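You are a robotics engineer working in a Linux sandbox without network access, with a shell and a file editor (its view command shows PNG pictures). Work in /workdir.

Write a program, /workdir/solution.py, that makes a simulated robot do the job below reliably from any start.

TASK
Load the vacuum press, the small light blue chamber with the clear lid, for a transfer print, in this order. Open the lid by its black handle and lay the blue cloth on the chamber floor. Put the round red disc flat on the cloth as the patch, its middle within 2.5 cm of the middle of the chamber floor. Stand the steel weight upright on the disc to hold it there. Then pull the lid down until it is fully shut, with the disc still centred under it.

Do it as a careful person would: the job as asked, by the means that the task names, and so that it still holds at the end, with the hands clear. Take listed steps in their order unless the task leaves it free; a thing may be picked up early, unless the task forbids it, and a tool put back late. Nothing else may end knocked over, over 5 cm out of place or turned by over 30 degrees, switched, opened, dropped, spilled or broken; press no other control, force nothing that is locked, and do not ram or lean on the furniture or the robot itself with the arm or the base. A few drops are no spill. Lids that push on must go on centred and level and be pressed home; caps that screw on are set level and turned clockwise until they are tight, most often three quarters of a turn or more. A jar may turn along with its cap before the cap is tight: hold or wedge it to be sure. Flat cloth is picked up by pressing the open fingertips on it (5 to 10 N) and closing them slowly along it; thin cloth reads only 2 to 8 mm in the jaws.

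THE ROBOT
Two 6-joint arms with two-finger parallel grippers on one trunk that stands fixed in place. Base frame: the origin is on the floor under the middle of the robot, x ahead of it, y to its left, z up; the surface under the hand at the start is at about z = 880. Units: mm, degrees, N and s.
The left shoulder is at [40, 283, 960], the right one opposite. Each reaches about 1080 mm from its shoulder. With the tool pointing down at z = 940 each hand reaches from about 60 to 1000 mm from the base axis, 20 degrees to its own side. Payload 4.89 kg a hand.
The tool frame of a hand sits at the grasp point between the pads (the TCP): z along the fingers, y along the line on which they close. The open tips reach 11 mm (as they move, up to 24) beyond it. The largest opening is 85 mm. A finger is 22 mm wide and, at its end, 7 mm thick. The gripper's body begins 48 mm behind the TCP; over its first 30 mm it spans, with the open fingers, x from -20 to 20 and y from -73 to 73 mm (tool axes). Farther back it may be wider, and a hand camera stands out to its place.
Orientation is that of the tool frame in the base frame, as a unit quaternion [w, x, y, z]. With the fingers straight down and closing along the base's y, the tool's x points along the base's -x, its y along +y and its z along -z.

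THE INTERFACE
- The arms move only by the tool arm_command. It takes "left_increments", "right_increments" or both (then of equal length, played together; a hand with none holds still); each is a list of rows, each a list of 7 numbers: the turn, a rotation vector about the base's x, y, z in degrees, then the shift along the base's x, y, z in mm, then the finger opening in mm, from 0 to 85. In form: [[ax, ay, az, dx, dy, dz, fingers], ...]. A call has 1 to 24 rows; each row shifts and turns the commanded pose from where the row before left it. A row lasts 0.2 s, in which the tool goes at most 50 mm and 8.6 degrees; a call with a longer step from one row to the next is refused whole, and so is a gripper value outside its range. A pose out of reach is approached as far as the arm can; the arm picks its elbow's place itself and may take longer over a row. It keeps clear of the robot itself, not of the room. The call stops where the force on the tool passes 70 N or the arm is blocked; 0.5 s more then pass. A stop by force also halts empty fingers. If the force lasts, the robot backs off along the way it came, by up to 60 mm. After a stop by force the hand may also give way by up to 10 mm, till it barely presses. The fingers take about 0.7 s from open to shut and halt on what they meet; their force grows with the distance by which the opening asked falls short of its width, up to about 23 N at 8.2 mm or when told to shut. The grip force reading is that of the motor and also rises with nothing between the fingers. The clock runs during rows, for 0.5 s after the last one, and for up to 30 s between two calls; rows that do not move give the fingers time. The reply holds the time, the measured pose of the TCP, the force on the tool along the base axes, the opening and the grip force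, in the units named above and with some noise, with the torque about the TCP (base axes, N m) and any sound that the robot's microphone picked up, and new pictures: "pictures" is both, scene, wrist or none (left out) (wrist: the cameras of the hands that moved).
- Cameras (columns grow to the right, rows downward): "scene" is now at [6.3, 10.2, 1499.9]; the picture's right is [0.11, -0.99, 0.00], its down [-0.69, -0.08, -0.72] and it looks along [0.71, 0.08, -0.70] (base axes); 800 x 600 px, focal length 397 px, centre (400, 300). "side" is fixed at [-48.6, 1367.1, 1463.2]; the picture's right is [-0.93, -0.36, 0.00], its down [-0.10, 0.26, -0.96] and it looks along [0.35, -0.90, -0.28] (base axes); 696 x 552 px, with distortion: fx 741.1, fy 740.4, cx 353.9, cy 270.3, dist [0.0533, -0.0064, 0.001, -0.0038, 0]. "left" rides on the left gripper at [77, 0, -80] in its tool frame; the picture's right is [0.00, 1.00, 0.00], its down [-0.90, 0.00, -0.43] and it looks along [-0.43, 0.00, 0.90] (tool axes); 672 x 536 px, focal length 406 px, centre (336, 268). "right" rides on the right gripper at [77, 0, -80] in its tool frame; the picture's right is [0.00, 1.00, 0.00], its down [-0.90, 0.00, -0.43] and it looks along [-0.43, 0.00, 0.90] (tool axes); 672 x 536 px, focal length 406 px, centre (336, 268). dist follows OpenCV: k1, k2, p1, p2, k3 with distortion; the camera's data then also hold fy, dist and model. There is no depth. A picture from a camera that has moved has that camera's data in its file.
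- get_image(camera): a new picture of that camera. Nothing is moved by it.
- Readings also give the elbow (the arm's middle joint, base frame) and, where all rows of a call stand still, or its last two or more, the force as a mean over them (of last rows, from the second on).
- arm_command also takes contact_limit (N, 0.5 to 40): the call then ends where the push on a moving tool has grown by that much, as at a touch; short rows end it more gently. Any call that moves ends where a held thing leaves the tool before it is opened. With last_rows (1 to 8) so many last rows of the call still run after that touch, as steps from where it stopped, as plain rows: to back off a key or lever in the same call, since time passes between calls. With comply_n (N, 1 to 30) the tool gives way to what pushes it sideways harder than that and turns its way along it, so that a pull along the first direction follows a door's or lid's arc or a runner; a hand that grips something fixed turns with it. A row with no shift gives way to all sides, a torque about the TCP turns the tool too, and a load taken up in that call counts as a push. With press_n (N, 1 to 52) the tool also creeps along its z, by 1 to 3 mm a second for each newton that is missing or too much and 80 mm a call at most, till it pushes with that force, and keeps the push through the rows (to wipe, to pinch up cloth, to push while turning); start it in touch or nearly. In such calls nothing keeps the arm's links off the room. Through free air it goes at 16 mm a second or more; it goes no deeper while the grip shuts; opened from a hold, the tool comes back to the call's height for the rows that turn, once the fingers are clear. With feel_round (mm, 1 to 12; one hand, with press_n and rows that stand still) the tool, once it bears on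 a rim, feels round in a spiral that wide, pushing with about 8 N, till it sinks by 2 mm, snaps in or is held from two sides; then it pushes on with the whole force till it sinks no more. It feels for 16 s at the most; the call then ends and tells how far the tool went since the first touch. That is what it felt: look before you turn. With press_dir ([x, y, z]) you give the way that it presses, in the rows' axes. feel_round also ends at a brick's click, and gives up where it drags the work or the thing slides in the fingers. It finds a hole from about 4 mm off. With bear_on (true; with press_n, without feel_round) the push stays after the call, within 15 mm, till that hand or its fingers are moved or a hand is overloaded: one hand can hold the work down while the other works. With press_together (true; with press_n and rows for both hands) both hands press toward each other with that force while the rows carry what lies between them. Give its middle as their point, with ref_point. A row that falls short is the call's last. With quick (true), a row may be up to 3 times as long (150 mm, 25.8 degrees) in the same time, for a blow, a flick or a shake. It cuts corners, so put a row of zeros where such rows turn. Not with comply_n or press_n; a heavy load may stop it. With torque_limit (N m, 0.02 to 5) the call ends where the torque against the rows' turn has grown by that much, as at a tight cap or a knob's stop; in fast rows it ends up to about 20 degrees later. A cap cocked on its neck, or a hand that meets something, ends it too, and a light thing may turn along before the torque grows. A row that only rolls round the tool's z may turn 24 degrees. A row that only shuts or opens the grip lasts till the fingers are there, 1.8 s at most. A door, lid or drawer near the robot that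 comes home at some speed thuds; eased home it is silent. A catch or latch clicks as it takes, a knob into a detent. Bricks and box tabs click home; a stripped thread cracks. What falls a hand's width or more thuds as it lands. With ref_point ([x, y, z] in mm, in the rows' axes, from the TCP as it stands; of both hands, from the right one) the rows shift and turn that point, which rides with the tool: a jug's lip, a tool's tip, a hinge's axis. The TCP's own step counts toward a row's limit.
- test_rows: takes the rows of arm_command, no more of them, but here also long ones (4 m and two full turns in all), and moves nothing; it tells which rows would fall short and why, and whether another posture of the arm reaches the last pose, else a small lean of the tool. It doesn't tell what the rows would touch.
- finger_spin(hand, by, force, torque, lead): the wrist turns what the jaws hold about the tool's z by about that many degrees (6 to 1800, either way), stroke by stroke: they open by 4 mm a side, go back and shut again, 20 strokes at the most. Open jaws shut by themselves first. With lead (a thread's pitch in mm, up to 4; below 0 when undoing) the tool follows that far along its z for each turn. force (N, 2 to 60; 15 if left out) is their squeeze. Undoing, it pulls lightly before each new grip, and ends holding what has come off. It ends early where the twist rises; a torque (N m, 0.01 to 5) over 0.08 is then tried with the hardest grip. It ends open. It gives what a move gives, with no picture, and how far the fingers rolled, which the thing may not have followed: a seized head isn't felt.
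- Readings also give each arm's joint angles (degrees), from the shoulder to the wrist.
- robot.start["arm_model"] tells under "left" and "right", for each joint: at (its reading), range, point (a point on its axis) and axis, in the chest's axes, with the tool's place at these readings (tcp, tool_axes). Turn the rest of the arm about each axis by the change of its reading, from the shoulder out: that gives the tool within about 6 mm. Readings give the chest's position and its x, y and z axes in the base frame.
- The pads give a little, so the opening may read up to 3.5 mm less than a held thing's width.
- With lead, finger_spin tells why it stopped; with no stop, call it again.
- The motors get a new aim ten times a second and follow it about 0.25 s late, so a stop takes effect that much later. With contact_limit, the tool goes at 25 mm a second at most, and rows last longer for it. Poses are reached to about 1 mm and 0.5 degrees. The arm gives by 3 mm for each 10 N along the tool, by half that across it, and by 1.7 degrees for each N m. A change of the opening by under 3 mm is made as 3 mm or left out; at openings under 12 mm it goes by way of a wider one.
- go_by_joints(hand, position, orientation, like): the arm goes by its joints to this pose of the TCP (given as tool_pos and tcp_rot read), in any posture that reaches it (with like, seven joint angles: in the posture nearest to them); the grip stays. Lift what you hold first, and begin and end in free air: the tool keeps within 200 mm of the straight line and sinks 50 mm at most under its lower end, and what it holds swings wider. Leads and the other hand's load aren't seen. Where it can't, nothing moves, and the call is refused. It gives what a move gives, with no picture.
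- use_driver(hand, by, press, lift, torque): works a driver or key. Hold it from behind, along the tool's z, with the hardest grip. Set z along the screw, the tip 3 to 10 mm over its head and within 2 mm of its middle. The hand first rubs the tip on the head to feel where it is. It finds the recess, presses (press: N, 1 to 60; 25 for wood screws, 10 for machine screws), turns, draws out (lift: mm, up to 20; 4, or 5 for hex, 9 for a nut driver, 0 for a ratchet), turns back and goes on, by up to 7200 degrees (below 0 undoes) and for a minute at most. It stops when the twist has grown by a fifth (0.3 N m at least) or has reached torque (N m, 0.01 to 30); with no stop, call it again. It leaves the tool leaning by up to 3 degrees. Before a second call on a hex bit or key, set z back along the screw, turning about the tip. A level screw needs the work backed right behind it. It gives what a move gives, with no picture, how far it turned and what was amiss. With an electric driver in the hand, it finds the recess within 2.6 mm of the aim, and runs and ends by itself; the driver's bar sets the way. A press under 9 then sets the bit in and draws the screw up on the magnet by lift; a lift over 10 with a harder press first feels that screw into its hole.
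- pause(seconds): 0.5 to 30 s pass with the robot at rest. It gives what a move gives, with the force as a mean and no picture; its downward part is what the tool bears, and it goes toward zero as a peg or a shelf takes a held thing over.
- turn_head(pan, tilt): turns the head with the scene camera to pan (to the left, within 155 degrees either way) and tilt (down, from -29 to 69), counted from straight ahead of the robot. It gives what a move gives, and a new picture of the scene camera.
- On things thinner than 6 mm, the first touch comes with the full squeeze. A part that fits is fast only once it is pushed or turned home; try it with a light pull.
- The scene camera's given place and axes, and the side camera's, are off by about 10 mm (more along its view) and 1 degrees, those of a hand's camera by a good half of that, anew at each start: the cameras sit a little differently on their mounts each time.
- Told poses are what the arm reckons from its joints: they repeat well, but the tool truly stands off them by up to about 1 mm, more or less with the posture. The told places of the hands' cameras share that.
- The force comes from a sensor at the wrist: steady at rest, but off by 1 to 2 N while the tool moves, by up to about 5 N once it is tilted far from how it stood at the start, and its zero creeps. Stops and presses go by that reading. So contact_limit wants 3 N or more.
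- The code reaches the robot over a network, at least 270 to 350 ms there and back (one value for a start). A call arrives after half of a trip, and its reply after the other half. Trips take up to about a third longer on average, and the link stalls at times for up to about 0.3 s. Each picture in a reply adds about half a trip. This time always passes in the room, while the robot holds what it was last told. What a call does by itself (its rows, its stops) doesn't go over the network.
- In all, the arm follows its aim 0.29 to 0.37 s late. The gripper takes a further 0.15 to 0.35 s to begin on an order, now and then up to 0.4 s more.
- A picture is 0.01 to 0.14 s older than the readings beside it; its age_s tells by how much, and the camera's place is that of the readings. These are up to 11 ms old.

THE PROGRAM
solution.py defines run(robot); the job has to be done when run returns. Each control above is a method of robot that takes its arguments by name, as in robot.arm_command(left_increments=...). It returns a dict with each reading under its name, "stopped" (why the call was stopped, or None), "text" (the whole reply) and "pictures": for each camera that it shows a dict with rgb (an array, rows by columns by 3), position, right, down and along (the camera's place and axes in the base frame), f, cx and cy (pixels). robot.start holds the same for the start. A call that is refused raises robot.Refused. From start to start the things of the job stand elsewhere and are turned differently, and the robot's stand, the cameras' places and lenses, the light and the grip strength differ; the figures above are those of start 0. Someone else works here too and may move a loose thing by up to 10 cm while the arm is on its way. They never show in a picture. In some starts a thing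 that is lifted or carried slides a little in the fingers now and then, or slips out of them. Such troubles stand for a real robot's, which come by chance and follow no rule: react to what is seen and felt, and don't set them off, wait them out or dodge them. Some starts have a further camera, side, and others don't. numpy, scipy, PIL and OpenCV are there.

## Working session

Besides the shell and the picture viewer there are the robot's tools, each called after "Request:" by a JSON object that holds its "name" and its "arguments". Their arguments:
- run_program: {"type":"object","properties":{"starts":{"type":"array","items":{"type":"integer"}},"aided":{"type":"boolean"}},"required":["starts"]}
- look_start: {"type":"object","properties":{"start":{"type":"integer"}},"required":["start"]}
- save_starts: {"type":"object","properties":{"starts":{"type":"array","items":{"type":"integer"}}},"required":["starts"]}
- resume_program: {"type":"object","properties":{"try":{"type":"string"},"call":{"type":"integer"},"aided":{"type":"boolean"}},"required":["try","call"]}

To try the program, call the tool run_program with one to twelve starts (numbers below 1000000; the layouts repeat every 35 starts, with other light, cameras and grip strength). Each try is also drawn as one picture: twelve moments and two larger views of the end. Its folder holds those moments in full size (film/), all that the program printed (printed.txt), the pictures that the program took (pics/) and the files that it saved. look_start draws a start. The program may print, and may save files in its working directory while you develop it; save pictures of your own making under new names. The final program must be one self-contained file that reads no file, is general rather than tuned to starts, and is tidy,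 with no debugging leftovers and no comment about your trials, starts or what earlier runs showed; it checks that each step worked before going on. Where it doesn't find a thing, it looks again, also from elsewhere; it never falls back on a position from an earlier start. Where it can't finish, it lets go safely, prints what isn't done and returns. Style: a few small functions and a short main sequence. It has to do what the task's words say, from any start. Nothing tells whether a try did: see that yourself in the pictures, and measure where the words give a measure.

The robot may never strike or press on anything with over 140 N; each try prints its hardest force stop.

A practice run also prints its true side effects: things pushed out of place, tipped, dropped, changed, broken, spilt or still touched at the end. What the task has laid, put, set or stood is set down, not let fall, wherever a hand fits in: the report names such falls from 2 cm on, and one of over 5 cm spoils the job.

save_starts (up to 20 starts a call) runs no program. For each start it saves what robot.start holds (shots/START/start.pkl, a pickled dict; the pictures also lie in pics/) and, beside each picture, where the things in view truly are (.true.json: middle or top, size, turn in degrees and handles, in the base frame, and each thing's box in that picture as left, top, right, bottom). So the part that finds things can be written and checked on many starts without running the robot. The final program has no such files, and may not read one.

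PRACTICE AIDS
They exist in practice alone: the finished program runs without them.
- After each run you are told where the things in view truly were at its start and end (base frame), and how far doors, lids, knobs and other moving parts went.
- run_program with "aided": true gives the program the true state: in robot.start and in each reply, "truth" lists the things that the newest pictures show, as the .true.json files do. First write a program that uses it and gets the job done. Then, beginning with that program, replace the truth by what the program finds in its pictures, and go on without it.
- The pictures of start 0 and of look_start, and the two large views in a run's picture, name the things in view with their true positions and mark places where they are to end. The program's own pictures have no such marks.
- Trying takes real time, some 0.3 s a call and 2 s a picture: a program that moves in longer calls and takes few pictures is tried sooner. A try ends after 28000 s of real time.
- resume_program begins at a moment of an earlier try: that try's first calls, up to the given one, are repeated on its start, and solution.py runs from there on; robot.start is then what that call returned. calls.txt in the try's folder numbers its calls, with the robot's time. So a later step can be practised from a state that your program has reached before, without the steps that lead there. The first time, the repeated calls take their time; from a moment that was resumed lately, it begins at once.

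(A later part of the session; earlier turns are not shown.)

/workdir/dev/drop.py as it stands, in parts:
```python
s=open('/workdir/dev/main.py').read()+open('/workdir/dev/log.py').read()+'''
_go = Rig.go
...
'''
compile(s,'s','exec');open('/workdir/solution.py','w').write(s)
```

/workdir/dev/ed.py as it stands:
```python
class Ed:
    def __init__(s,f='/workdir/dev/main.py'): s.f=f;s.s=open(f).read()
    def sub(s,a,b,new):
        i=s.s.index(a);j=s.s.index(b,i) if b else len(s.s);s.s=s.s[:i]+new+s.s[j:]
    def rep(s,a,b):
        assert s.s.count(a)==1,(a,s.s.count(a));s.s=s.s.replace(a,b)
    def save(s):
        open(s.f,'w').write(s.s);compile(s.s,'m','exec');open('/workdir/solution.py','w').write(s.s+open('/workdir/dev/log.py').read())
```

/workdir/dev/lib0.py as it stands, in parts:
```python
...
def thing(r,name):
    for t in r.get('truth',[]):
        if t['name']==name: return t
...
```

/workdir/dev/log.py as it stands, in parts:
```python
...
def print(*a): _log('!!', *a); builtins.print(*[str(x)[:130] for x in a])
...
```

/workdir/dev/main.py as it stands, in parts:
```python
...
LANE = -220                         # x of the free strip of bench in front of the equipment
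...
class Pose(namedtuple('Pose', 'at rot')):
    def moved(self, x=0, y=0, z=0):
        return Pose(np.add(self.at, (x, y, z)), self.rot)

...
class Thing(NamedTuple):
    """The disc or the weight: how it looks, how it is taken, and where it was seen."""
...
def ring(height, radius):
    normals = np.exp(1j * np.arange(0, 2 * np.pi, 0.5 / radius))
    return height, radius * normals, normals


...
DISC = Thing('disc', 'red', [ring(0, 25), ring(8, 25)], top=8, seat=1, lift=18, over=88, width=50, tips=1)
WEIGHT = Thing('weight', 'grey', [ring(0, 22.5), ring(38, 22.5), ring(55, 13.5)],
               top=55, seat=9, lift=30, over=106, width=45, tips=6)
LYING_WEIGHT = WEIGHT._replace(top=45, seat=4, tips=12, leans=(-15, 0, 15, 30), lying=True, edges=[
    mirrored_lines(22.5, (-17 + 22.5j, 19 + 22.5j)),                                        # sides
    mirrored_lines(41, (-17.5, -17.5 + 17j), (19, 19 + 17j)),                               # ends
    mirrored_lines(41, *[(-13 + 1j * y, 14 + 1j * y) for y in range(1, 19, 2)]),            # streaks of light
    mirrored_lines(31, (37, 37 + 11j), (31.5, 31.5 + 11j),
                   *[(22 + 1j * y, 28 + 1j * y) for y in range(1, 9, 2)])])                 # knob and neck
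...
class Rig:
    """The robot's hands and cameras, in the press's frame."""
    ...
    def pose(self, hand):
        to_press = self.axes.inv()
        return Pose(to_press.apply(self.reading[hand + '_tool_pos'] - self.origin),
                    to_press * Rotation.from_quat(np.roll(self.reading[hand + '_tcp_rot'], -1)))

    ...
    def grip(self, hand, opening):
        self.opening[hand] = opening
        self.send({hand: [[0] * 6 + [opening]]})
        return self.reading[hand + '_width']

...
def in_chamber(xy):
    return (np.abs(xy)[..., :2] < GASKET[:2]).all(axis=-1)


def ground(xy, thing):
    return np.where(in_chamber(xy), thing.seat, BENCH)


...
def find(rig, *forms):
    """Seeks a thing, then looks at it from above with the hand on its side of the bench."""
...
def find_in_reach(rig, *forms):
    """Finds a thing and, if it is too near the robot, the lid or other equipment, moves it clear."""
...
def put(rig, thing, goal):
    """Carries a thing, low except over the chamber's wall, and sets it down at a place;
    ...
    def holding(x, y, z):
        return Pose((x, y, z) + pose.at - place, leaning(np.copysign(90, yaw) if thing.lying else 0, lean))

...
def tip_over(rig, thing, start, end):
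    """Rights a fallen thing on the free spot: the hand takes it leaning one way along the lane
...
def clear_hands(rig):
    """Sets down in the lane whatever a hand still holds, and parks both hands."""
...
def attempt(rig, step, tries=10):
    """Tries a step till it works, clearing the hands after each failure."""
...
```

Request:
{"name": "resume_program", "arguments": {"try": "047_start124", "call": 103, "aided": true}}

```text
start 124: the program ran to its end; ended at 256 s after 2 calls; force stops 1, the hardest at 70 N; side effects: none; picture: runs/048_start124/film.png
truly, at the start (base frame, mm): vacuum chamber lid middle [566.0, 157.0, 975.0], turned to -0.0 degrees (shut 0.0, open 100.0); lens cloth middle [337.0, 162.0, 881.0], its own corners [[444.0, 65.0, 884.0], [436.0, 263.0, 881.0], [237.0, 255.0, 881.0], [246.0, 59.0, 882.0]], 100% lying open; vacuum chamber floor top [568.0, 157.0, 900.0], turned -90.0 degrees; metal disc middle [395.0, -122.0, 884.0], turned -16.0 degrees; test weight middle [332.0, 491.0, 908.0], turned -178.0 degrees; vent valve middle [568.0, -30.0, 1072.0], turned to 0.0 degrees (shut 0.0, open 90.0); vacuum pump switch middle [437.0, -30.0, 925.0], turned to 0.0 degrees (shut 0.0, open 90.0); curing oven door middle [461.0, -370.0, 1032.0], turned to 0.0 degrees (shut 0.0, open 115.0); parts bin middle [788.0, 310.0, 1500.0], turned -90.0 degrees
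truly, at the end (base frame, mm): vacuum chamber lid middle [664.0, 157.0, 1096.0], turned to 84.9 degrees (shut 0.0, open 100.0); lens cloth middle [596.0, 151.0, 905.0], its own corners [[498.0, 68.0, 907.0], [511.0, 247.0, 910.0], [638.0, 244.0, 903.0], [627.0, 68.0, 933.0]], 71% lying open; vacuum chamber floor top [568.0, 157.0, 900.0], turned -90.0 degrees; metal disc middle [567.0, 157.0, 905.0], turned -14.0 degrees; test weight middle [321.0, 309.0, 908.0], turned -167.0 degrees; curing oven door middle [461.0, -370.0, 1032.0], turned to 0.0 degrees (shut 0.0, open 115.0); vacuum pump switch middle [437.0, -30.0, 925.0], turned to 0.0 degrees (shut 0.0, open 90.0); torque arm middle [518.0, 599.0, 986.0], turned to -0.0 degrees (shut 0.0, open 25.0); vent valve middle [568.0, -30.0, 1072.0], turned to 0.0 degrees (shut 0.0, open 90.0); torque checker zero button middle [518.0, 665.0, 955.0], slid to -0.0 (shut 0.0, open 4.0); oven temperature dial middle [437.0, -570.0, 1050.0], turned to 0.0 degrees (shut 0.0, open 120.0)
truly, parts that move: vacuum chamber lid turns from 0 (shut) to 100 (open) degrees: -0 at the start, -0 to 84.9 on the way, 84.9 at the end; vent valve turns from 0 (shut) to 90 (open) degrees: 0 at the start, 0 to 0 on the way, 0 at the end; vacuum pump switch turns from 0 (shut) to 90 (open) degrees: 0 at the start, 0 to 0 on the way, 0 at the end; curing oven door turns from 0 (shut) to 115 (open) degrees: 0 at the start, 0 to 0 on the way, 0 at the end; torque arm turns from 0 (shut) to 25 (open) degrees: -0 at the start, -0 to -0 on the way, -0 at the end; oven temperature dial turns from 0 (shut) to 120 (open) degrees: 0 at the start, 0 to 0 on the way, 0 at the end; torque checker zero button slides from 0 (shut) to 4 (open) mm: -0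 at the start, -0 to -0 on the way, -0 at the end; torque checker power switch turns from 0 (shut) to 90 (open) degrees: -0 at the start, -0 to -0 on the way, -0 at the end
252.9 [290.7, 405.8, 908.2] [0.004, 0.006, 1.0, -0.002] [0.9, 0.9, 0.4] 45.1 [-32.4, -42.2, 0.0, 150.8, 108.9, 89.6, -33.1] [-176.9, 261.0, 1275.2] None
every row is in reach
255.4 [314.6, 306.7, 940.2] [0.001, 0.005, 1.0, 0.006] [0.2, 0.4, 0.0] 46.9 [-4.1, -31.2, 0.0, 142.4, 111.3, 90.7, -4.7] [-158.9, 396.9, 1322.8] stopped in row 7 (left hand): the force on the tool passed its limit at 70 N (the readings are from after the stop); the commanded pose is now the measured one
t: 255.4
left_tool_pos: [314.6, 306.7, 940.2]
left_tcp_rot: [0.001, 0.005, 1.0, 0.006]
left_contact_force: [0.2, 0.4, 0.0]
left_torque: [-0.07, 0.03, 0.0]
left_width: 46.9
left_finger_force: 0.1
left_joint angles: [-4.1, -31.2, 0.0, 142.4, 111.3, 90.7, -4.7]
left_elbow: [-158.9, 396.9, 1322.8]
right_tool_pos: [335.4, -239.8, 1299.1]
right_tcp_rot: [0.002, 0.006, 1.0, 0.0]
right_contact_force: [-0.1, 0.3, -0.2]
right_torque: [-0.04, -0.02, 0.0]
right_width: 85.1
right_finger_force: 0.1
right_joint angles: [9.1, -20.3, 0.0, 82.6, 62.5, 90.0, 9.8]
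right_elbow: [-86.0, -436.0, 1359.0]
left joints allow a turn about the tool's z of: [170.0, -180.0]
chest position: [-0.1, 0.1, 959.9]
chest axes: [[1.0, 0.0, 0.0001], [0.0, 1.0, 0.0], [-0.0001, 0.0, 1.0]]
head pan, tilt: [14.9, 47.9]
stops so far: 1, the hardest at 70 N
stopped in row 7 (left hand): the force on the tool passed its limit at 70 N (the readings are from after the stop); the commanded pose is now the measured one
```

```bash
cd /workdir; cp dev/main.py solution.py; ls runs | tail -3
```

```text
047_start132
047_start133
048_start124
```

```bash
cd /workdir; cmp dev/main.py solution.py && echo same; ls runs/048_start124 runs/048_start124/pics runs/048_start124/film | tail -40; python3 -c "
from PIL import Image
import glob
fs=sorted(glob.glob('runs/048_start124/pics/*.png'))[-3:]
print(fs)
ims=[Image.open(f).convert('RGB').resize((640,500)) for f in fs]
o=Image.new('RGB',(1920,500))
for i,m in enumerate(ims): o.paste(m,(i*640,0))
o.save('dev/m124.png')"
```

```text
same
runs/048_start124:
calls.txt
film
film.png
pics
printed.txt
solution.py

runs/048_start124/film:
00_0s.png
01_20s.png
02_36s.png
03_58s.png
04_79s.png
05_107s.png
06_120s.png
07_149s.png
08_177s.png
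09_210s.png
10_235s.png
11_256s.png

runs/048_start124/pics:
134_left.json
134_left.png
134_scene.json
134_scene.png
['runs/048_start124/pics/134_left.png', 'runs/048_start124/pics/134_scene.png']
```

View /workdir/dev/m124.png

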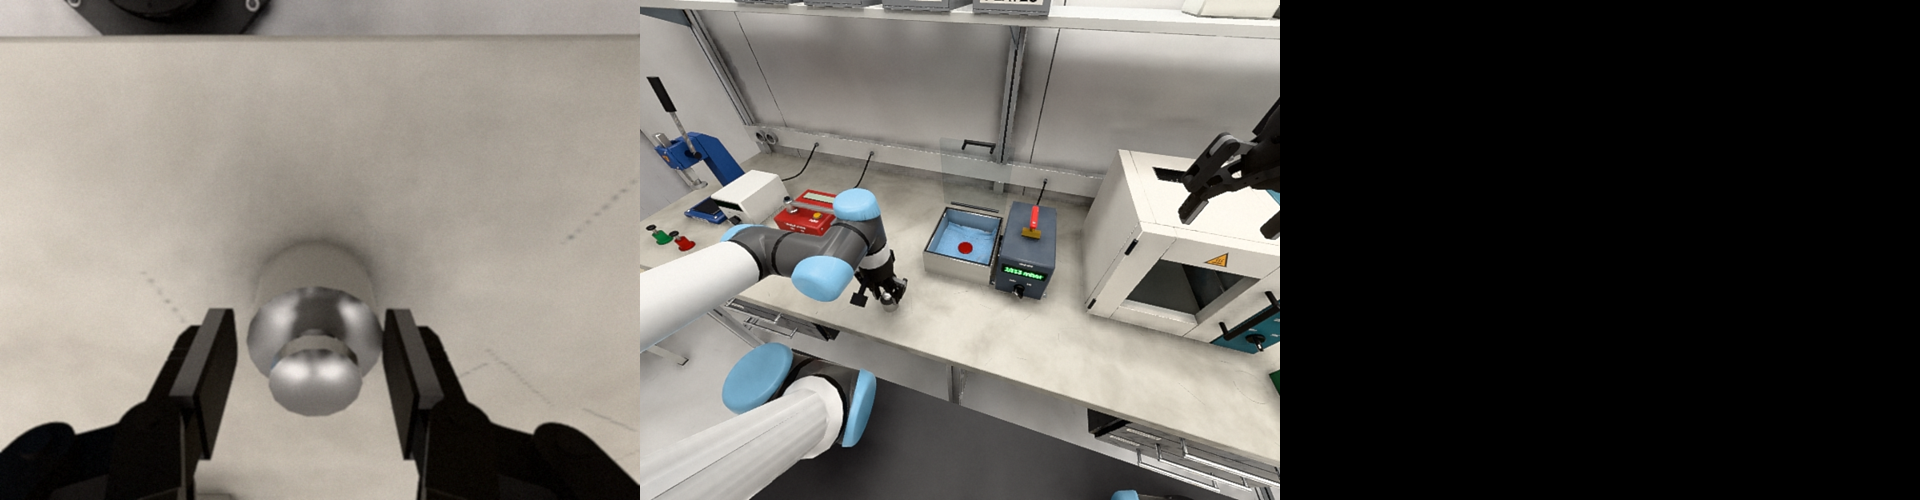

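```bash
cd /workdir; cat > solution.py <<'E'
import numpy as np
def run(robot):
    r = robot.start
    def show(r): print(r['t'], r['left_tool_pos'], r['left_contact_force'], r['left_width'], r['left_finger_force'], r.get('stopped'))
    p = np.array(r['left_tool_pos'])
    d = np.array([348 - p[0], 157 - p[1], 0]) / 8
    rows = [[0,0,0,0,0,45,0],[0,0,0,0,0,0,0]] + [[0,0,0,*d,0]] * 8
    show(robot.arm_command(left_increments=rows))
E
python3 -c "
from PIL import Image
ims=[Image.open(f'runs/047_start124/pics/{n}.png').convert('RGB').resize((504,402)) for n in ['146_left','155_left','159_left','164_left','174_left','179_left']]
o=Image.new('RGB',(1512,804))
for i,m in enumerate(ims): o.paste(m,((i%3)*504,(i//3)*402))
o.save('dev/m124.png')"
```

```text
(no output)
```

Request:
{"name": "resume_program", "arguments": {"try": "047_start124", "call": 103}}

```text
start 124: the program ran to its end; ended at 256 s after 1 calls; force stops 0; side effects: weight is still touched; picture: runs/049_start124/film.png
truly, at the start (base frame, mm): vacuum chamber lid middle [566.0, 157.0, 975.0], turned to -0.0 degrees (shut 0.0, open 100.0); lens cloth middle [337.0, 162.0, 881.0], its own corners [[444.0, 65.0, 884.0], [436.0, 263.0, 881.0], [237.0, 255.0, 881.0], [246.0, 59.0, 882.0]], 100% lying open; vacuum chamber floor top [568.0, 157.0, 900.0], turned -90.0 degrees; metal disc middle [395.0, -122.0, 884.0], turned -16.0 degrees; test weight middle [332.0, 491.0, 908.0], turned -178.0 degrees; vent valve middle [568.0, -30.0, 1072.0], turned to 0.0 degrees (shut 0.0, open 90.0); vacuum pump switch middle [437.0, -30.0, 925.0], turned to 0.0 degrees (shut 0.0, open 90.0); curing oven door middle [461.0, -370.0, 1032.0], turned to 0.0 degrees (shut 0.0, open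 115.0); parts bin middle [788.0, 310.0, 1500.0], turned -90.0 degrees
truly, at the end (base frame, mm): vacuum chamber lid middle [664.0, 157.0, 1096.0], turned to 84.9 degrees (shut 0.0, open 100.0); lens cloth middle [596.0, 151.0, 905.0], its own corners [[498.0, 68.0, 907.0], [511.0, 247.0, 910.0], [638.0, 244.0, 903.0], [627.0, 68.0, 933.0]], 71% lying open; vacuum chamber floor top [568.0, 157.0, 900.0], turned -90.0 degrees; metal disc middle [567.0, 157.0, 905.0], turned -14.0 degrees; test weight middle [348.0, 157.0, 953.0], turned -179.0 degrees; vacuum pump switch middle [437.0, -30.0, 925.0], turned to 0.0 degrees (shut 0.0, open 90.0); vent valve middle [568.0, -30.0, 1072.0], turned to 0.0 degrees (shut 0.0, open 90.0); curing oven door middle [461.0, -370.0, 1032.0], turned to 0.0 degrees (shut 0.0, open 115.0); oven temperature dial middle [437.0, -570.0, 1050.0], turned to 0.0 degrees (shut 0.0, open 120.0)
truly, parts that move: vacuum chamber lid turns from 0 (shut) to 100 (open) degrees: -0 at the start, -0 to 84.9 on the way, 84.9 at the end; vent valve turns from 0 (shut) to 90 (open) degrees: 0 at the start, 0 to 0 on the way, 0 at the end; vacuum pump switch turns from 0 (shut) to 90 (open) degrees: 0 at the start, 0 to 0 on the way, 0 at the end; curing oven door turns from 0 (shut) to 115 (open) degrees: 0 at the start, 0 to 0 on the way, 0 at the end; torque arm turns from 0 (shut) to 25 (open) degrees: -0 at the start, -0 to -0 on the way, -0 at the end; torque checker zero button slides from 0 (shut) to 4 (open) mm: -0 at the start, -0 to -0 on the way, -0 at the end; oven temperature dial turns from 0 (shut) to 120 (open) degrees: 0 at the start, 0 to 0 on the way, 0 at the end
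256.0 [347.5, 157.0, 953.1] [0.7, 0.2, -5.0] 45.1 36.2 None
```

```bash
cd /workdir; cp dev/main.py solution.py; sed -n 150,200p runs/047_start124/calls.txt | tr '\n' ';'
```

```text
150 373.4 s arm_command;151 374.7 s arm_command;152 378.2 s arm_command;153 380.5 s arm_command;154 385.2 s arm_command;155 388.1 s arm_command;156 389.8 s arm_command;157 391.5 s arm_command;158 394.8 s arm_command;159 396.2 s turn_head;160 396.7 s get_image;161 401.4 s arm_command;162 401.7 s get_image;163 402.3 s get_image;164 406.5 s arm_command;165 408.0 s arm_command;166 409.9 s arm_command;167 412.2 s arm_command;168 413.8 s arm_command;169 416.3 s arm_command;170 417.9 s arm_command;171 419.6 s arm_command;172 423.6 s arm_command;173 423.9 s get_image;174 428.6 s arm_command;175 429.9 s turn_head;176 430.4 s get_image;177 434.2 s arm_command;178 434.7 s get_image;179 437.2 s arm_command;180 439.1 s arm_command;181 439.4 s get_image;182 443.3 s arm_command;183 445.6 s arm_command;184 450.7 s arm_command;185 454.4 s arm_command;186 455.9 s arm_command;187 457.6 s arm_command;188 461.7 s arm_command;189 462.1 s get_image;190 470.3 s arm_command;191 475.4 s arm_command;192 475.7 s get_image;193 482.8 s arm_command;194 485.2 s arm_command;195 486.9 s arm_command;196 492.4 s arm_command;197 495.2 s arm_command;198 496.7 s arm_command;199 498.6 s arm_command;200 500.7 s arm_command;
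```

View /workdir/dev/m124.png

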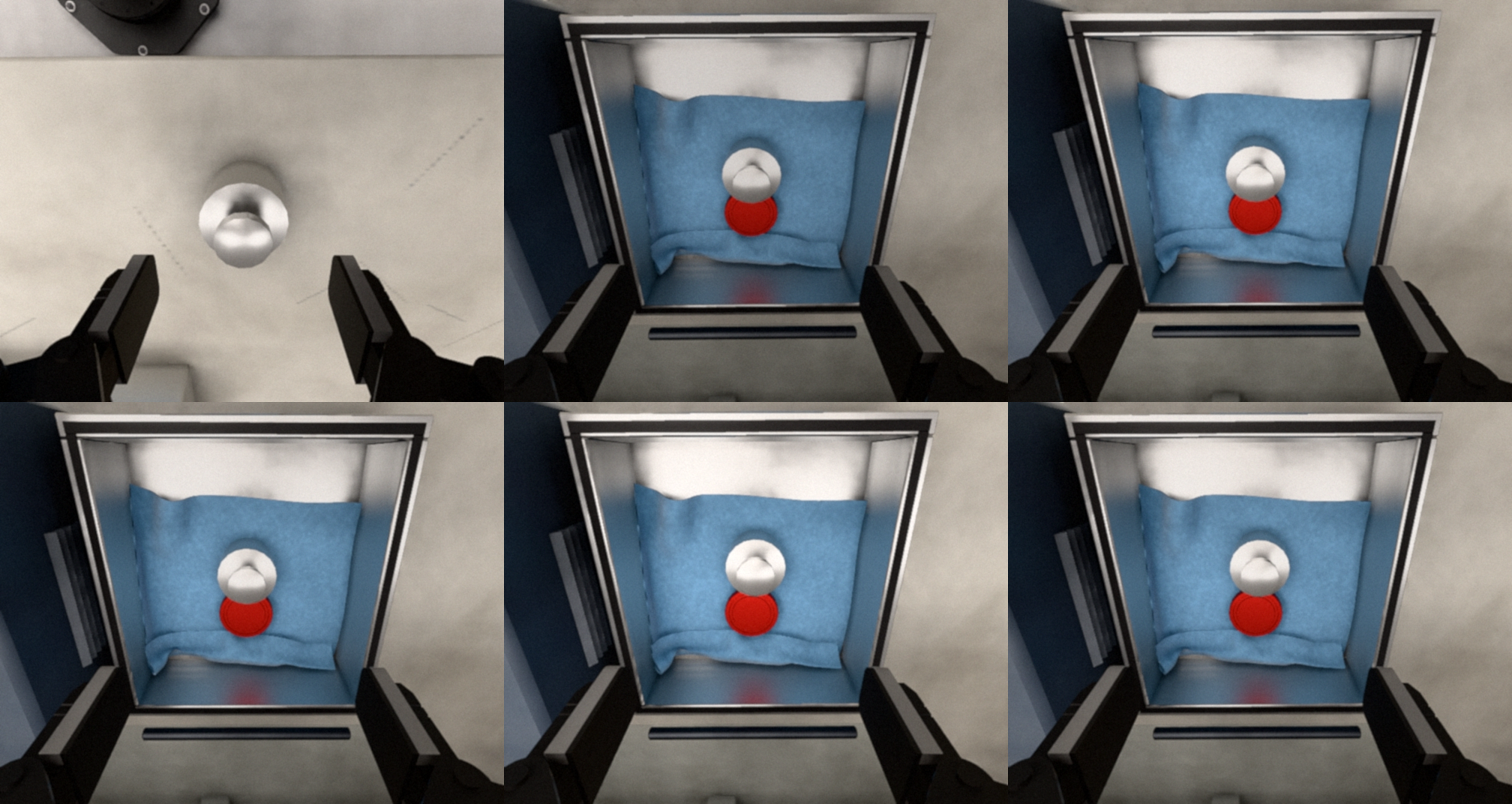

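```bash
cd /workdir; cat > solution.py <<'E'
import numpy as np
def run(robot):
    st = {'r': robot.start}
    def go(pts, w, step=35, **k):
        p = np.array(st['r']['left_tool_pos']); rows = []
        for q in pts:
            q = np.array(q, float); n = 1 + int(np.linalg.norm(q - p) / step)
            rows += [[0, 0, 0, *((q - p) / n), w]] * n; p = q
        st['r'] = robot.arm_command(left_increments=[[float(v) for v in r] for r in rows], **k); return st['r']
    for i in range(40):
        p = np.array(st['r']['left_tool_pos']); y = 30 if p[1] > 170 else 310
        r = go([[p[0], p[1], 938], [345, y, 938]], 0)
        if r['stopped']:
            print(i, r['t'], r['left_tool_pos'], r['left_width'], r['left_finger_force'], r['stopped'][:90])
            p = np.array(r['left_tool_pos']); go([p], 70); go([[p[0] + 20, p[1], 1060]], 70)
            t = [t for t in robot.get_image(camera='left')['truth'] if t['name'] == 'test weight']
            if not t or t[0]['tilt'] > 10: print('lost', t and t[0]['centre']); return
            c = t[0]['centre']; print('   ', c)
            go([[c[0], c[1], 1000], [c[0], c[1], 960]], 67); go([[c[0], c[1], 908]], 67, step=10); go([[c[0], c[1], 908]], 0)
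        else:
            p = np.array(r['left_tool_pos']); r = go([[p[0], p[1], 896]], 0, step=2.5, contact_limit=3)
            p = np.array(r['left_tool_pos'])
            if abs(p[2] - 908) > 3: print(i, 'slid', round(p[2] - 908, 1), r['left_width'])
            go([p], 60); go([[p[0], p[1], 908]], 60, step=10); go([[p[0], p[1], 908]], 0)
E
```

```text
(no output)
```

Request:
{"name": "resume_program", "arguments": {"try": "047_start124", "call": 103, "aided": true}}

```text
start 124: the program ran to its end; ended at 378 s after 60 calls; force stops 1, the hardest at 144 N; side effects: weight tipped; picture: runs/050_start124/film.png
truly, at the start (base frame, mm): vacuum chamber lid middle [566.0, 157.0, 975.0], turned to -0.0 degrees (shut 0.0, open 100.0); lens cloth middle [337.0, 162.0, 881.0], its own corners [[444.0, 65.0, 884.0], [436.0, 263.0, 881.0], [237.0, 255.0, 881.0], [246.0, 59.0, 882.0]], 100% lying open; vacuum chamber floor top [568.0, 157.0, 900.0], turned -90.0 degrees; metal disc middle [395.0, -122.0, 884.0], turned -16.0 degrees; test weight middle [332.0, 491.0, 908.0], turned -178.0 degrees; vent valve middle [568.0, -30.0, 1072.0], turned to 0.0 degrees (shut 0.0, open 90.0); vacuum pump switch middle [437.0, -30.0, 925.0], turned to 0.0 degrees (shut 0.0, open 90.0); curing oven door middle [461.0, -370.0, 1032.0], turned to 0.0 degrees (shut 0.0, open 115.0); parts bin middle [788.0, 310.0, 1500.0], turned -90.0 degrees
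truly, at the end (base frame, mm): vacuum chamber lid middle [664.0, 157.0, 1096.0], turned to 84.9 degrees (shut 0.0, open 100.0); lens cloth middle [596.0, 151.0, 905.0], its own corners [[498.0, 68.0, 907.0], [511.0, 247.0, 910.0], [638.0, 244.0, 903.0], [627.0, 68.0, 933.0]], 71% lying open; vacuum chamber floor top [568.0, 157.0, 900.0], turned -90.0 degrees; metal disc middle [567.0, 157.0, 905.0], turned -14.0 degrees; test weight middle [352.0, 103.0, 902.0], turned 179.0 degrees; vacuum pump switch middle [437.0, -30.0, 925.0], turned to 0.0 degrees (shut 0.0, open 90.0); vent valve middle [568.0, -30.0, 1072.0], turned to 0.0 degrees (shut 0.0, open 90.0); curing oven door middle [461.0, -370.0, 1032.0], turned to 0.0 degrees (shut 0.0, open 115.0); oven temperature dial middle [437.0, -570.0, 1050.0], turned to 0.0 degrees (shut 0.0, open 120.0)
truly, parts that move: vacuum chamber lid turns from 0 (shut) to 100 (open) degrees: -0 at the start, -0 to 84.9 on the way, 84.9 at the end; vent valve turns from 0 (shut) to 90 (open) degrees: 0 at the start, 0 to 0 on the way, 0 at the end; vacuum pump switch turns from 0 (shut) to 90 (open) degrees: 0 at the start, 0 to 0 on the way, 0 at the end; curing oven door turns from 0 (shut) to 115 (open) degrees: 0 at the start, 0 to 0 on the way, 0 at the end; torque arm turns from 0 (shut) to 25 (open) degrees: -0 at the start, -0 to -0 on the way, -0 at the end; torque checker zero button slides from 0 (shut) to 4 (open) mm: -0 at the start, -0 to -0 on the way, -0 at the end; oven temperature dial turns from 0 (shut) to 120 (open) degrees: 0 at the start, 0 to 0 on the way, 0 at the end
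0 255.2 [308.8, 280.9, 942.7] 26.8 36.5 stopped in row 5 (left hand): the held thing left the tool; the commanded pose is now the 
    [306.0, 281.0, 908.0]
2 slid 34.7 26.4
6 324.9 [344.5, 310.6, 942.9] 26.0 37.1 stopped in row 9 (left hand): the held thing left the tool; the commanded pose is now the 
    [344.0, 310.0, 908.0]
9 360.1 [343.6, 205.6, 940.3] 45.5 0.1 stopped in row 6 (left hand): the force on the tool passed its limit at 144 N (the reading
    [345.0, 205.0, 908.0]
10 373.4 [344.7, 58.8, 943.6] 0.9 0.0 stopped in row 7 (left hand): the held thing left the tool; the commanded pose is now the 
lost [352.0, 103.0, 902.0]
```

```bash
cd /workdir; cp dev/main.py solution.py
```

```text
(no output)
```

```bash
cd /workdir; cat > dev/mkcarry.py <<'E'
import sys
s = open('/workdir/dev/main.py').read() + '''
def run(robot):
    rig = Rig(robot); rig.origin = np.array([568., 157, 900]); rig.lid = 84; rig.opening['left'] = 0
    def go(pts, w, step=35, **k):
        p = np.array(rig.reading['left_tool_pos']); rows = []
        for q in pts:
            q = np.array(q, float); n = 1 + int(np.linalg.norm(q - p) / step)
            rows += [[0, 0, 0, *((q - p) / n), w]] * n; p = q
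        rig.reading = robot.arm_command(left_increments=[[float(v) for v in r] for r in rows], **k); return rig.reading
    def truth():
        t = [t for t in robot.get_image(camera='left')['truth'] if t['name'] == 'test weight']
        return t[0] if t else None
    def repick():
        p = np.array(rig.reading['left_tool_pos']); go([p], 70); go([[p[0] + 20, p[1], 1060]], 70)
        t = truth(); note = ''
        while not t or t['tilt'] > 10:
            note += ' TIPPED'; rig.opening['left'] = 85
            try:
                w = find_in_reach(rig, WEIGHT, LYING_WEIGHT)
                if w.lying: tip_over(rig, w, 40, -40)
                w = find(rig, WEIGHT)
            except Trouble as e:
                note += ' ' + str(e)[:70]; clear_hands(rig)
                if len(note) > 300: print(note); raise
            t = truth()
        c = t['centre']
        go([[c[0], c[1], 1000], [c[0], c[1], 960]], 67); go([[c[0], c[1], 908]], 67, step=10); go([[c[0], c[1], 908]], 0)
        return note
    for lift, step, n in CONFIGS:
        out = []
        for i in range(n):
            p = np.array(rig.reading['left_tool_pos']); y = 30 if p[1] > 170 else 310
            r = go([[p[0], p[1], 908 + lift], [345, y, 908 + lift]], 0, step=step)
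            if r['stopped']:
                s = r['stopped']; out.append(f"{i}:{'left' if 'left the tool' in s else s[s.find('limit'):][:16]} w{r['left_width']:.0f}" + repick())
            else:
                p = np.array(r['left_tool_pos']); r = go([[p[0], p[1], 896]], 0, step=2.5, contact_limit=3)
                p = np.array(r['left_tool_pos']); s = r['stopped'] or ''
                if 'as much' not in s or r['left_width'] < 40: out.append(f"{i}:down {s[30:90]} {p[2] - 908:.0f} w{r['left_width']:.0f}" + repick()); continue
                if abs(p[2] - 908) > 3: out.append(f"{i}:slid {p[2] - 908:.0f}")
                go([p], 60); go([[p[0], p[1], 908]], 60, step=10); go([[p[0], p[1], 908]], 0)
        print(lift, step, '; '.join(out), flush=True)
CONFIGS = ''' + sys.argv[1] + '\n'
compile(s, 's', 'exec'); open('/workdir/solution.py', 'w').write(s)
E
python3 dev/mkcarry.py '[(15,35,30),(22,35,30),(40,35,24)]'
```

```text
(no output)
```

Request:
{"name": "resume_program", "arguments": {"try": "047_start124", "call": 103, "aided": true}}

```text
start 124: the program ran to its end; ended at 1172 s after 434 calls; force stops 0; side effects: weight is still touched; picture: runs/051_start124/film.png
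truly, at the start (base frame, mm): vacuum chamber lid middle [566.0, 157.0, 975.0], turned to -0.0 degrees (shut 0.0, open 100.0); lens cloth middle [337.0, 162.0, 881.0], its own corners [[444.0, 65.0, 884.0], [436.0, 263.0, 881.0], [237.0, 255.0, 881.0], [246.0, 59.0, 882.0]], 100% lying open; vacuum chamber floor top [568.0, 157.0, 900.0], turned -90.0 degrees; metal disc middle [395.0, -122.0, 884.0], turned -16.0 degrees; test weight middle [332.0, 491.0, 908.0], turned -178.0 degrees; vent valve middle [568.0, -30.0, 1072.0], turned to 0.0 degrees (shut 0.0, open 90.0); vacuum pump switch middle [437.0, -30.0, 925.0], turned to 0.0 degrees (shut 0.0, open 90.0); curing oven door middle [461.0, -370.0, 1032.0], turned to 0.0 degrees (shut 0.0, open 115.0); parts bin middle [788.0, 310.0, 1500.0], turned -90.0 degrees
truly, at the end (base frame, mm): vacuum chamber lid middle [664.0, 157.0, 1096.0], turned to 84.9 degrees (shut 0.0, open 100.0); lens cloth middle [596.0, 151.0, 905.0], its own corners [[498.0, 68.0, 907.0], [511.0, 247.0, 910.0], [638.0, 244.0, 903.0], [627.0, 68.0, 933.0]], 71% lying open; vacuum chamber floor top [568.0, 157.0, 900.0], turned -90.0 degrees; metal disc middle [567.0, 157.0, 905.0], turned -14.0 degrees; test weight middle [345.0, 30.0, 908.0], turned -166.0 degrees; vacuum pump switch middle [437.0, -30.0, 925.0], turned to 0.0 degrees (shut 0.0, open 90.0); vent valve middle [568.0, -30.0, 1072.0], turned to 0.0 degrees (shut 0.0, open 90.0); curing oven door middle [461.0, -370.0, 1032.0], turned to 0.0 degrees (shut 0.0, open 115.0); oven temperature dial middle [437.0, -570.0, 1050.0], turned to 0.0 degrees (shut 0.0, open 120.0)
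truly, parts that move: vacuum chamber lid turns from 0 (shut) to 100 (open) degrees: -0 at the start, -0 to 84.9 on the way, 84.9 at the end; vent valve turns from 0 (shut) to 90 (open) degrees: 0 at the start, 0 to 0 on the way, 0 at the end; vacuum pump switch turns from 0 (shut) to 90 (open) degrees: 0 at the start, 0 to 0 on the way, 0 at the end; curing oven door turns from 0 (shut) to 115 (open) degrees: 0 at the start, 0 to 0 on the way, 0 at the end; torque arm turns from 0 (shut) to 25 (open) degrees: -0 at the start, -0 to -0 on the way, -0 at the end; torque checker zero button slides from 0 (shut) to 4 (open) mm: -0 at the start, -0 to -0 on the way, -0 at the end; oven temperature dial turns from 0 (shut) to 120 (open) degrees: 0 at the start, 0 to 0 on the way, 0 at the end
15 35 2:slid 15; 11:slid 16; 17:slid 16; 18:slid 16; 25:slid 15; 26:slid 17; 27:slid 15; 29:slid 15
22 35 1:slid 23; 2:slid 23; 9:slid 22; 10:slid 22; 11:slid 22; 12:slid 22; 18:slid 23; 20:slid 24; 21:slid 24; 22:slid 22; 25:slid 22; 26:slid 22; 27:slid 6; 28:slid 23
40 35 0:left w26; 1:left w26; 3:left w26; 5:left w27; 8:left w26; 10:left w26; 20:left w26
```

```bash
cd /workdir; cp dev/main.py solution.py; grep -l "left the tool" runs/*/printed.txt | tr '\n' ' '; echo; grep -H "passed its limit" runs/*/printed.txt | cut -c1-170
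```

```text
runs/016_start2/printed.txt runs/016_start28/printed.txt runs/016_start3/printed.txt runs/017_start3/printed.txt runs/018_start28/printed.txt runs/020_start19/printed.txt runs/020_start25/printed.txt runs/020_start6/printed.txt runs/020_start8/printed.txt runs/022_start8/printed.txt runs/023_start14/printed.txt runs/023_start20/printed.txt runs/023_start26/printed.txt runs/023_start30/printed.txt runs/024_start32/printed.txt runs/027_start20/printed.txt runs/032_start39/printed.txt runs/032_start65/printed.txt runs/033_start105/printed.txt runs/033_start106/printed.txt runs/033_start108/printed.txt runs/033_start117/printed.txt runs/033_start119/printed.txt runs/034_start108/printed.txt runs/041_start108/printed.txt runs/043_start1/printed.txt runs/043_start23/printed.txt runs/043_start26/printed.txt runs/043_start5/printed.txt runs/047_start123/printed.txt runs/047_start124/printed.txt runs/050_start124/printed.txt 
runs/005_start0/printed.txt: t 28.6 [ 700.3  207.5 1189.4] z [-18.3 -95.1 -24.9] F [-1.  -1.6  5.3] T [-0.14, 0.26, -0.33] w 28.1 3.2 stop stopped in row 5 (left hand): t
runs/005_start4/printed.txt: t 28.6 [ 802.2  211.4 1191.4] z [-16.1 -94.9 -27.1] F [-1.2  1.3  5.3] T [-0.2, 0.21, -0.26] w 26.4 2.0 stop stopped in row 5 (left hand): th
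runs/008_start0/printed.txt: t 73.7 [630.9 220.5 948.1] z [ 44.6 -30.  -84.3] F [ 1.3 -3.9  1.3] T [0.15, 0.16, 0.24] w 22.1 0.1 stop stopped in row 3 (right hand): the f
runs/008_start0/printed.txt: t 73.7 [628.5  90.7 962.2] z [ 47.7  -5.9 -87.7] F [-1.1  0.2 -0.3] T [-0.05, -0.14, 0.02] w 22.3 0.1 stop stopped in row 3 (right hand): the
runs/016_start4/printed.txt:  #20 t59 l n15 [-106.1   54.6  134.5] F[-4.5 -2.9  7. ] w26.7/0.1 J[-20   3 129 123  16  55]  stopped in row 15 (left hand): the force on the
runs/016_start4/printed.txt:open_lid: stopped in row 15 (left hand): the force on the tool passed its limit at 98 N (the readings are from after the stop); the commanded 
runs/047_start124/printed.txt:stand_weight: stopped in row 7 (left hand): the force on the tool passed its limit at 70 N (the readings are from after the stop); the comma
runs/048_start124/printed.txt:255.4 [314.6, 306.7, 940.2] [0.001, 0.005, 1.0, 0.006] [0.2, 0.4, 0.0] 46.9 [-4.1, -31.2, 0.0, 142.4, 111.3, 90.7, -4.7] [-158.9, 396.9, 132
runs/048_start124/printed.txt:stopped in row 7 (left hand): the force on the tool passed its limit at 70 N (the readings are from after the stop); the commanded pose is n
runs/050_start124/printed.txt:9 360.1 [343.6, 205.6, 940.3] 45.5 0.1 stopped in row 6 (left hand): the force on the tool passed its limit at 144 N (the reading
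```

```bash
cd /workdir/dev; cp main.py main_v7.py; python3 - <<'E'
from ed import Ed
e = Ed()
e.rep("""    lift: float                         # how high it is carried; it may slide down in the fingers
    over: float                         # the height that it crosses the chamber's wall at
""", """    lift: float                         # how high it is carried over the bench
    over: float                         # the height that it crosses the chamber's wall at
    hover: float                        # how high it is carried over its seat
""")
e.rep("""DISC = Thing('disc', 'red', [ring(0, 25), ring(8, 25)], top=8, seat=1, lift=18, over=88, width=50, tips=1)
WEIGHT = Thing('weight', 'grey', [ring(0, 22.5), ring(38, 22.5), ring(55, 13.5)],
               top=55, seat=9, lift=30, over=106, width=45, tips=6)
""", """DISC = Thing('disc', 'red', [ring(0, 25), ring(8, 25)], top=8, seat=1, lift=18, over=88, hover=18, width=50, tips=1)
# The fingertips are carried well below or above the weight's shoulder, so as not to jam on it if it slides down.
WEIGHT = Thing('weight', 'grey', [ring(0, 22.5), ring(38, 22.5), ring(55, 13.5)],
               top=55, seat=9, lift=15, over=106, hover=40, width=45, tips=6)
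""")
e.rep("""    disc, foot = DISC._replace(top=30, lift=40, over=110, caught=True), max(z - 8, ground((x, y), DISC))
""", """    disc, foot = DISC._replace(top=30, lift=40, over=110, hover=40, caught=True), max(z - 8, ground((x, y), DISC))
""")
e.rep("""    lifted, target = pose.moved(z=thing.lift), holding(*goal[:2], ground(goal, thing))
""", """    first, last = (thing.hover if in_chamber(end) else thing.lift for end in (place, goal))
    lifted, target = pose.moved(z=first), holding(*goal[:2], ground(goal, thing))
""")
e.rep("(thing.over, thing.over, thing.seat + thing.lift)]", "(thing.over, thing.over, thing.seat + thing.hover)]")
e.rep("*way, target.moved(z=thing.lift), step=35)", "*way, target.moved(z=last), step=35)")
e.save()
E
cd ..; diff dev/main_v7.py dev/main.py; awk 'length>120' dev/main.py
cat > dev/mkput.py <<'E'
import sys
s = open('/workdir/dev/main.py').read() + '''
def run(robot):
    rig = Rig(robot); locate = Rig.look
    rig.origin = np.array([568., 157, 900]); rig.lid = 84
    rig.grip('left', 67); rig.go('left', rig.pose('left').moved(z=100))
    for i in range(N):
        print(i, 'in', attempt(rig, stand_weight, 5))
        def out(rig):
            w = find_in_reach(rig, WEIGHT, LYING_WEIGHT)
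            if w.lying:
                tip_over(rig, w, 40, -40); w = find(rig, WEIGHT); print('   was lying')
            put(rig, w, (LANE + 10 * (i % 3), 330 - 30 * (i % 4)))
        if not attempt(rig, out, 5): break
    attempt(rig, stand_weight, 5); clear_hands(rig)
N = ''' + sys.argv[1] + '\n'
compile(s, 's', 'exec'); open('/workdir/solution.py', 'w').write(s)
E
python3 dev/mkput.py 14
```

```text
76c76
<     lift: float                         # how high it is carried; it may slide down in the fingers
---
>     lift: float                         # how high it is carried over the bench
77a78
>     hover: float                        # how high it is carried over its seat
103c104,105
< DISC = Thing('disc', 'red', [ring(0, 25), ring(8, 25)], top=8, seat=1, lift=18, over=88, width=50, tips=1)
---
> DISC = Thing('disc', 'red', [ring(0, 25), ring(8, 25)], top=8, seat=1, lift=18, over=88, hover=18, width=50, tips=1)
> # The fingertips are carried well below or above the weight's shoulder, so as not to jam on it if it slides down.
105c107
<                top=55, seat=9, lift=30, over=106, width=45, tips=6)
---
>                top=55, seat=9, lift=15, over=106, hover=40, width=45, tips=6)
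555c557
<     disc, foot = DISC._replace(top=30, lift=40, over=110, caught=True), max(z - 8, ground((x, y), DISC))
---
>     disc, foot = DISC._replace(top=30, lift=40, over=110, hover=40, caught=True), max(z - 8, ground((x, y), DISC))
668c670,671
<     lifted, target = pose.moved(z=thing.lift), holding(*goal[:2], ground(goal, thing))
---
>     first, last = (thing.hover if in_chamber(end) else thing.lift for end in (place, goal))
>     lifted, target = pose.moved(z=first), holding(*goal[:2], ground(goal, thing))
670c673
<     descent = [holding(-58, 0, z) for z in (thing.over, thing.over, thing.seat + thing.lift)]
---
>     descent = [holding(-58, 0, z) for z in (thing.over, thing.over, thing.seat + thing.hover)]
675c678
<     rig.go(thing.hand, lifted, *way, target.moved(z=thing.lift), step=35)
---
>     rig.go(thing.hand, lifted, *way, target.moved(z=last), step=35)
```

Request:
{"name": "resume_program", "arguments": {"try": "047_start124", "call": 103}}

```text
start 124: the program ran to its end; ended at 1093 s after 337 calls; force stops 0; side effects: weight tipped; weight was dropped, not set down; picture: runs/052_start124/film.png
truly, at the start (base frame, mm): vacuum chamber lid middle [566.0, 157.0, 975.0], turned to -0.0 degrees (shut 0.0, open 100.0); lens cloth middle [337.0, 162.0, 881.0], its own corners [[444.0, 65.0, 884.0], [436.0, 263.0, 881.0], [237.0, 255.0, 881.0], [246.0, 59.0, 882.0]], 100% lying open; vacuum chamber floor top [568.0, 157.0, 900.0], turned -90.0 degrees; metal disc middle [395.0, -122.0, 884.0], turned -16.0 degrees; test weight middle [332.0, 491.0, 908.0], turned -178.0 degrees; vent valve middle [568.0, -30.0, 1072.0], turned to 0.0 degrees (shut 0.0, open 90.0); vacuum pump switch middle [437.0, -30.0, 925.0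], turned to 0.0 degrees (shut 0.0, open 90.0); curing oven door middle [461.0, -370.0, 1032.0], turned to 0.0 degrees (shut 0.0, open 115.0); parts bin middle [788.0, 310.0, 1500.0], turned -90.0 degrees
truly, at the end (base frame, mm): vacuum chamber lid middle [664.0, 157.0, 1096.0], turned to 84.9 degrees (shut 0.0, open 100.0); lens cloth middle [596.0, 151.0, 905.0], its own corners [[497.0, 68.0, 915.0], [510.0, 247.0, 912.0], [640.0, 243.0, 903.0], [628.0, 68.0, 933.0]], 71% lying open; vacuum chamber floor top [568.0, 157.0, 900.0], turned -90.0 degrees; metal disc middle [562.0, 158.0, 905.0], turned -17.0 degrees; test weight middle [511.0, 123.0, 923.0], turned -73.0 degrees; curing oven door middle [461.0, -370.0, 1032.0], turned to 0.0 degrees (shut 0.0, open 115.0); vent valve middle [568.0, -30.0, 1072.0], turned to 0.0 degrees (shut 0.0, open 90.0); torque arm middle [518.0, 599.0, 986.0], turned to -0.0 degrees (shut 0.0, open 25.0); oven temperature dial middle [437.0, -570.0, 1050.0], turned to 0.0 degrees (shut 0.0, open 120.0); vacuum pump switch middle [437.0, -30.0, 925.0], turned to 0.0 degrees (shut 0.0, open 90.0)
truly, parts that move: vacuum chamber lid turns from 0 (shut) to 100 (open) degrees: -0 at the start, -0 to 84.9 on the way, 84.9 at the end; vent valve turns from 0 (shut) to 90 (open) degrees: 0 at the start, 0 to 0 on the way, 0 at the end; vacuum pump switch turns from 0 (shut) to 90 (open) degrees: 0 at the start, 0 to 0 on the way, 0 at the end; curing oven door turns from 0 (shut) to 115 (open) degrees: 0 at the start, 0 to 0 on the way, 0 at the end; torque arm turns from 0 (shut) to 25 (open) degrees: -0 at the start, -0 to -0 on the way, -0 at the end; torque checker zero button slides from 0 (shut) to 4 (open) mm: -0 at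 the start, -0 to -0 on the way, -0 at the end; oven temperature dial turns from 0 (shut) to 120 (open) degrees: 0 at the start, 0 to 0 on the way, 0 at the end; torque checker power switch turns from 0 (shut) to 90 (open) degrees: -0 at the start, -0 to -0 on the way, -0 at the end
0 in True
stand_weight: stopped in row 6 (left hand): the held thing left the tool; the commanded pose is now the measured one
stand_weight: stopped in row 7 (left hand): the held thing left the tool; the commanded pose is now the measured one
1 in True
2 in True
3 in True
4 in True
out: stopped in row 6 (left hand): the held thing left the tool; the commanded pose is now the measured one
out: there is no room for the hand at the weight
out: there is no room for the hand at the weight
out: there is no room for the hand at the weight
out: there is no room for the hand at the weight
stand_weight: there is no room for the hand at the weight
stand_weight: there is no room for the hand at the weight
stand_weight: there is no room for the hand at the weight
stand_weight: there is no room for the hand at the weight
stand_weight: there is no room for the hand at the weight
```

```bash
cd /workdir; cp dev/main.py solution.py
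```

```text
(no output)
```

```bash
cd /workdir; cmp dev/main.py solution.py && echo same; python3 -m pyflakes solution.py 2>&1 | head; grep -n "hover" solution.py; ls runs | tail -3
```

```text
same
python3.13: No module named pyflakes
78:    hover: float                        # how high it is carried over its seat
104:DISC = Thing('disc', 'red', [ring(0, 25), ring(8, 25)], top=8, seat=1, lift=18, over=88, hover=18, width=50, tips=1)
107:               top=55, seat=9, lift=15, over=106, hover=40, width=45, tips=6)
557:    disc, foot = DISC._replace(top=30, lift=40, over=110, hover=40, caught=True), max(z - 8, ground((x, y), DISC))
670:    first, last = (thing.hover if in_chamber(end) else thing.lift for end in (place, goal))
673:    descent = [holding(-58, 0, z) for z in (thing.over, thing.over, thing.seat + thing.hover)]
050_start124
051_start124
052_start124
```

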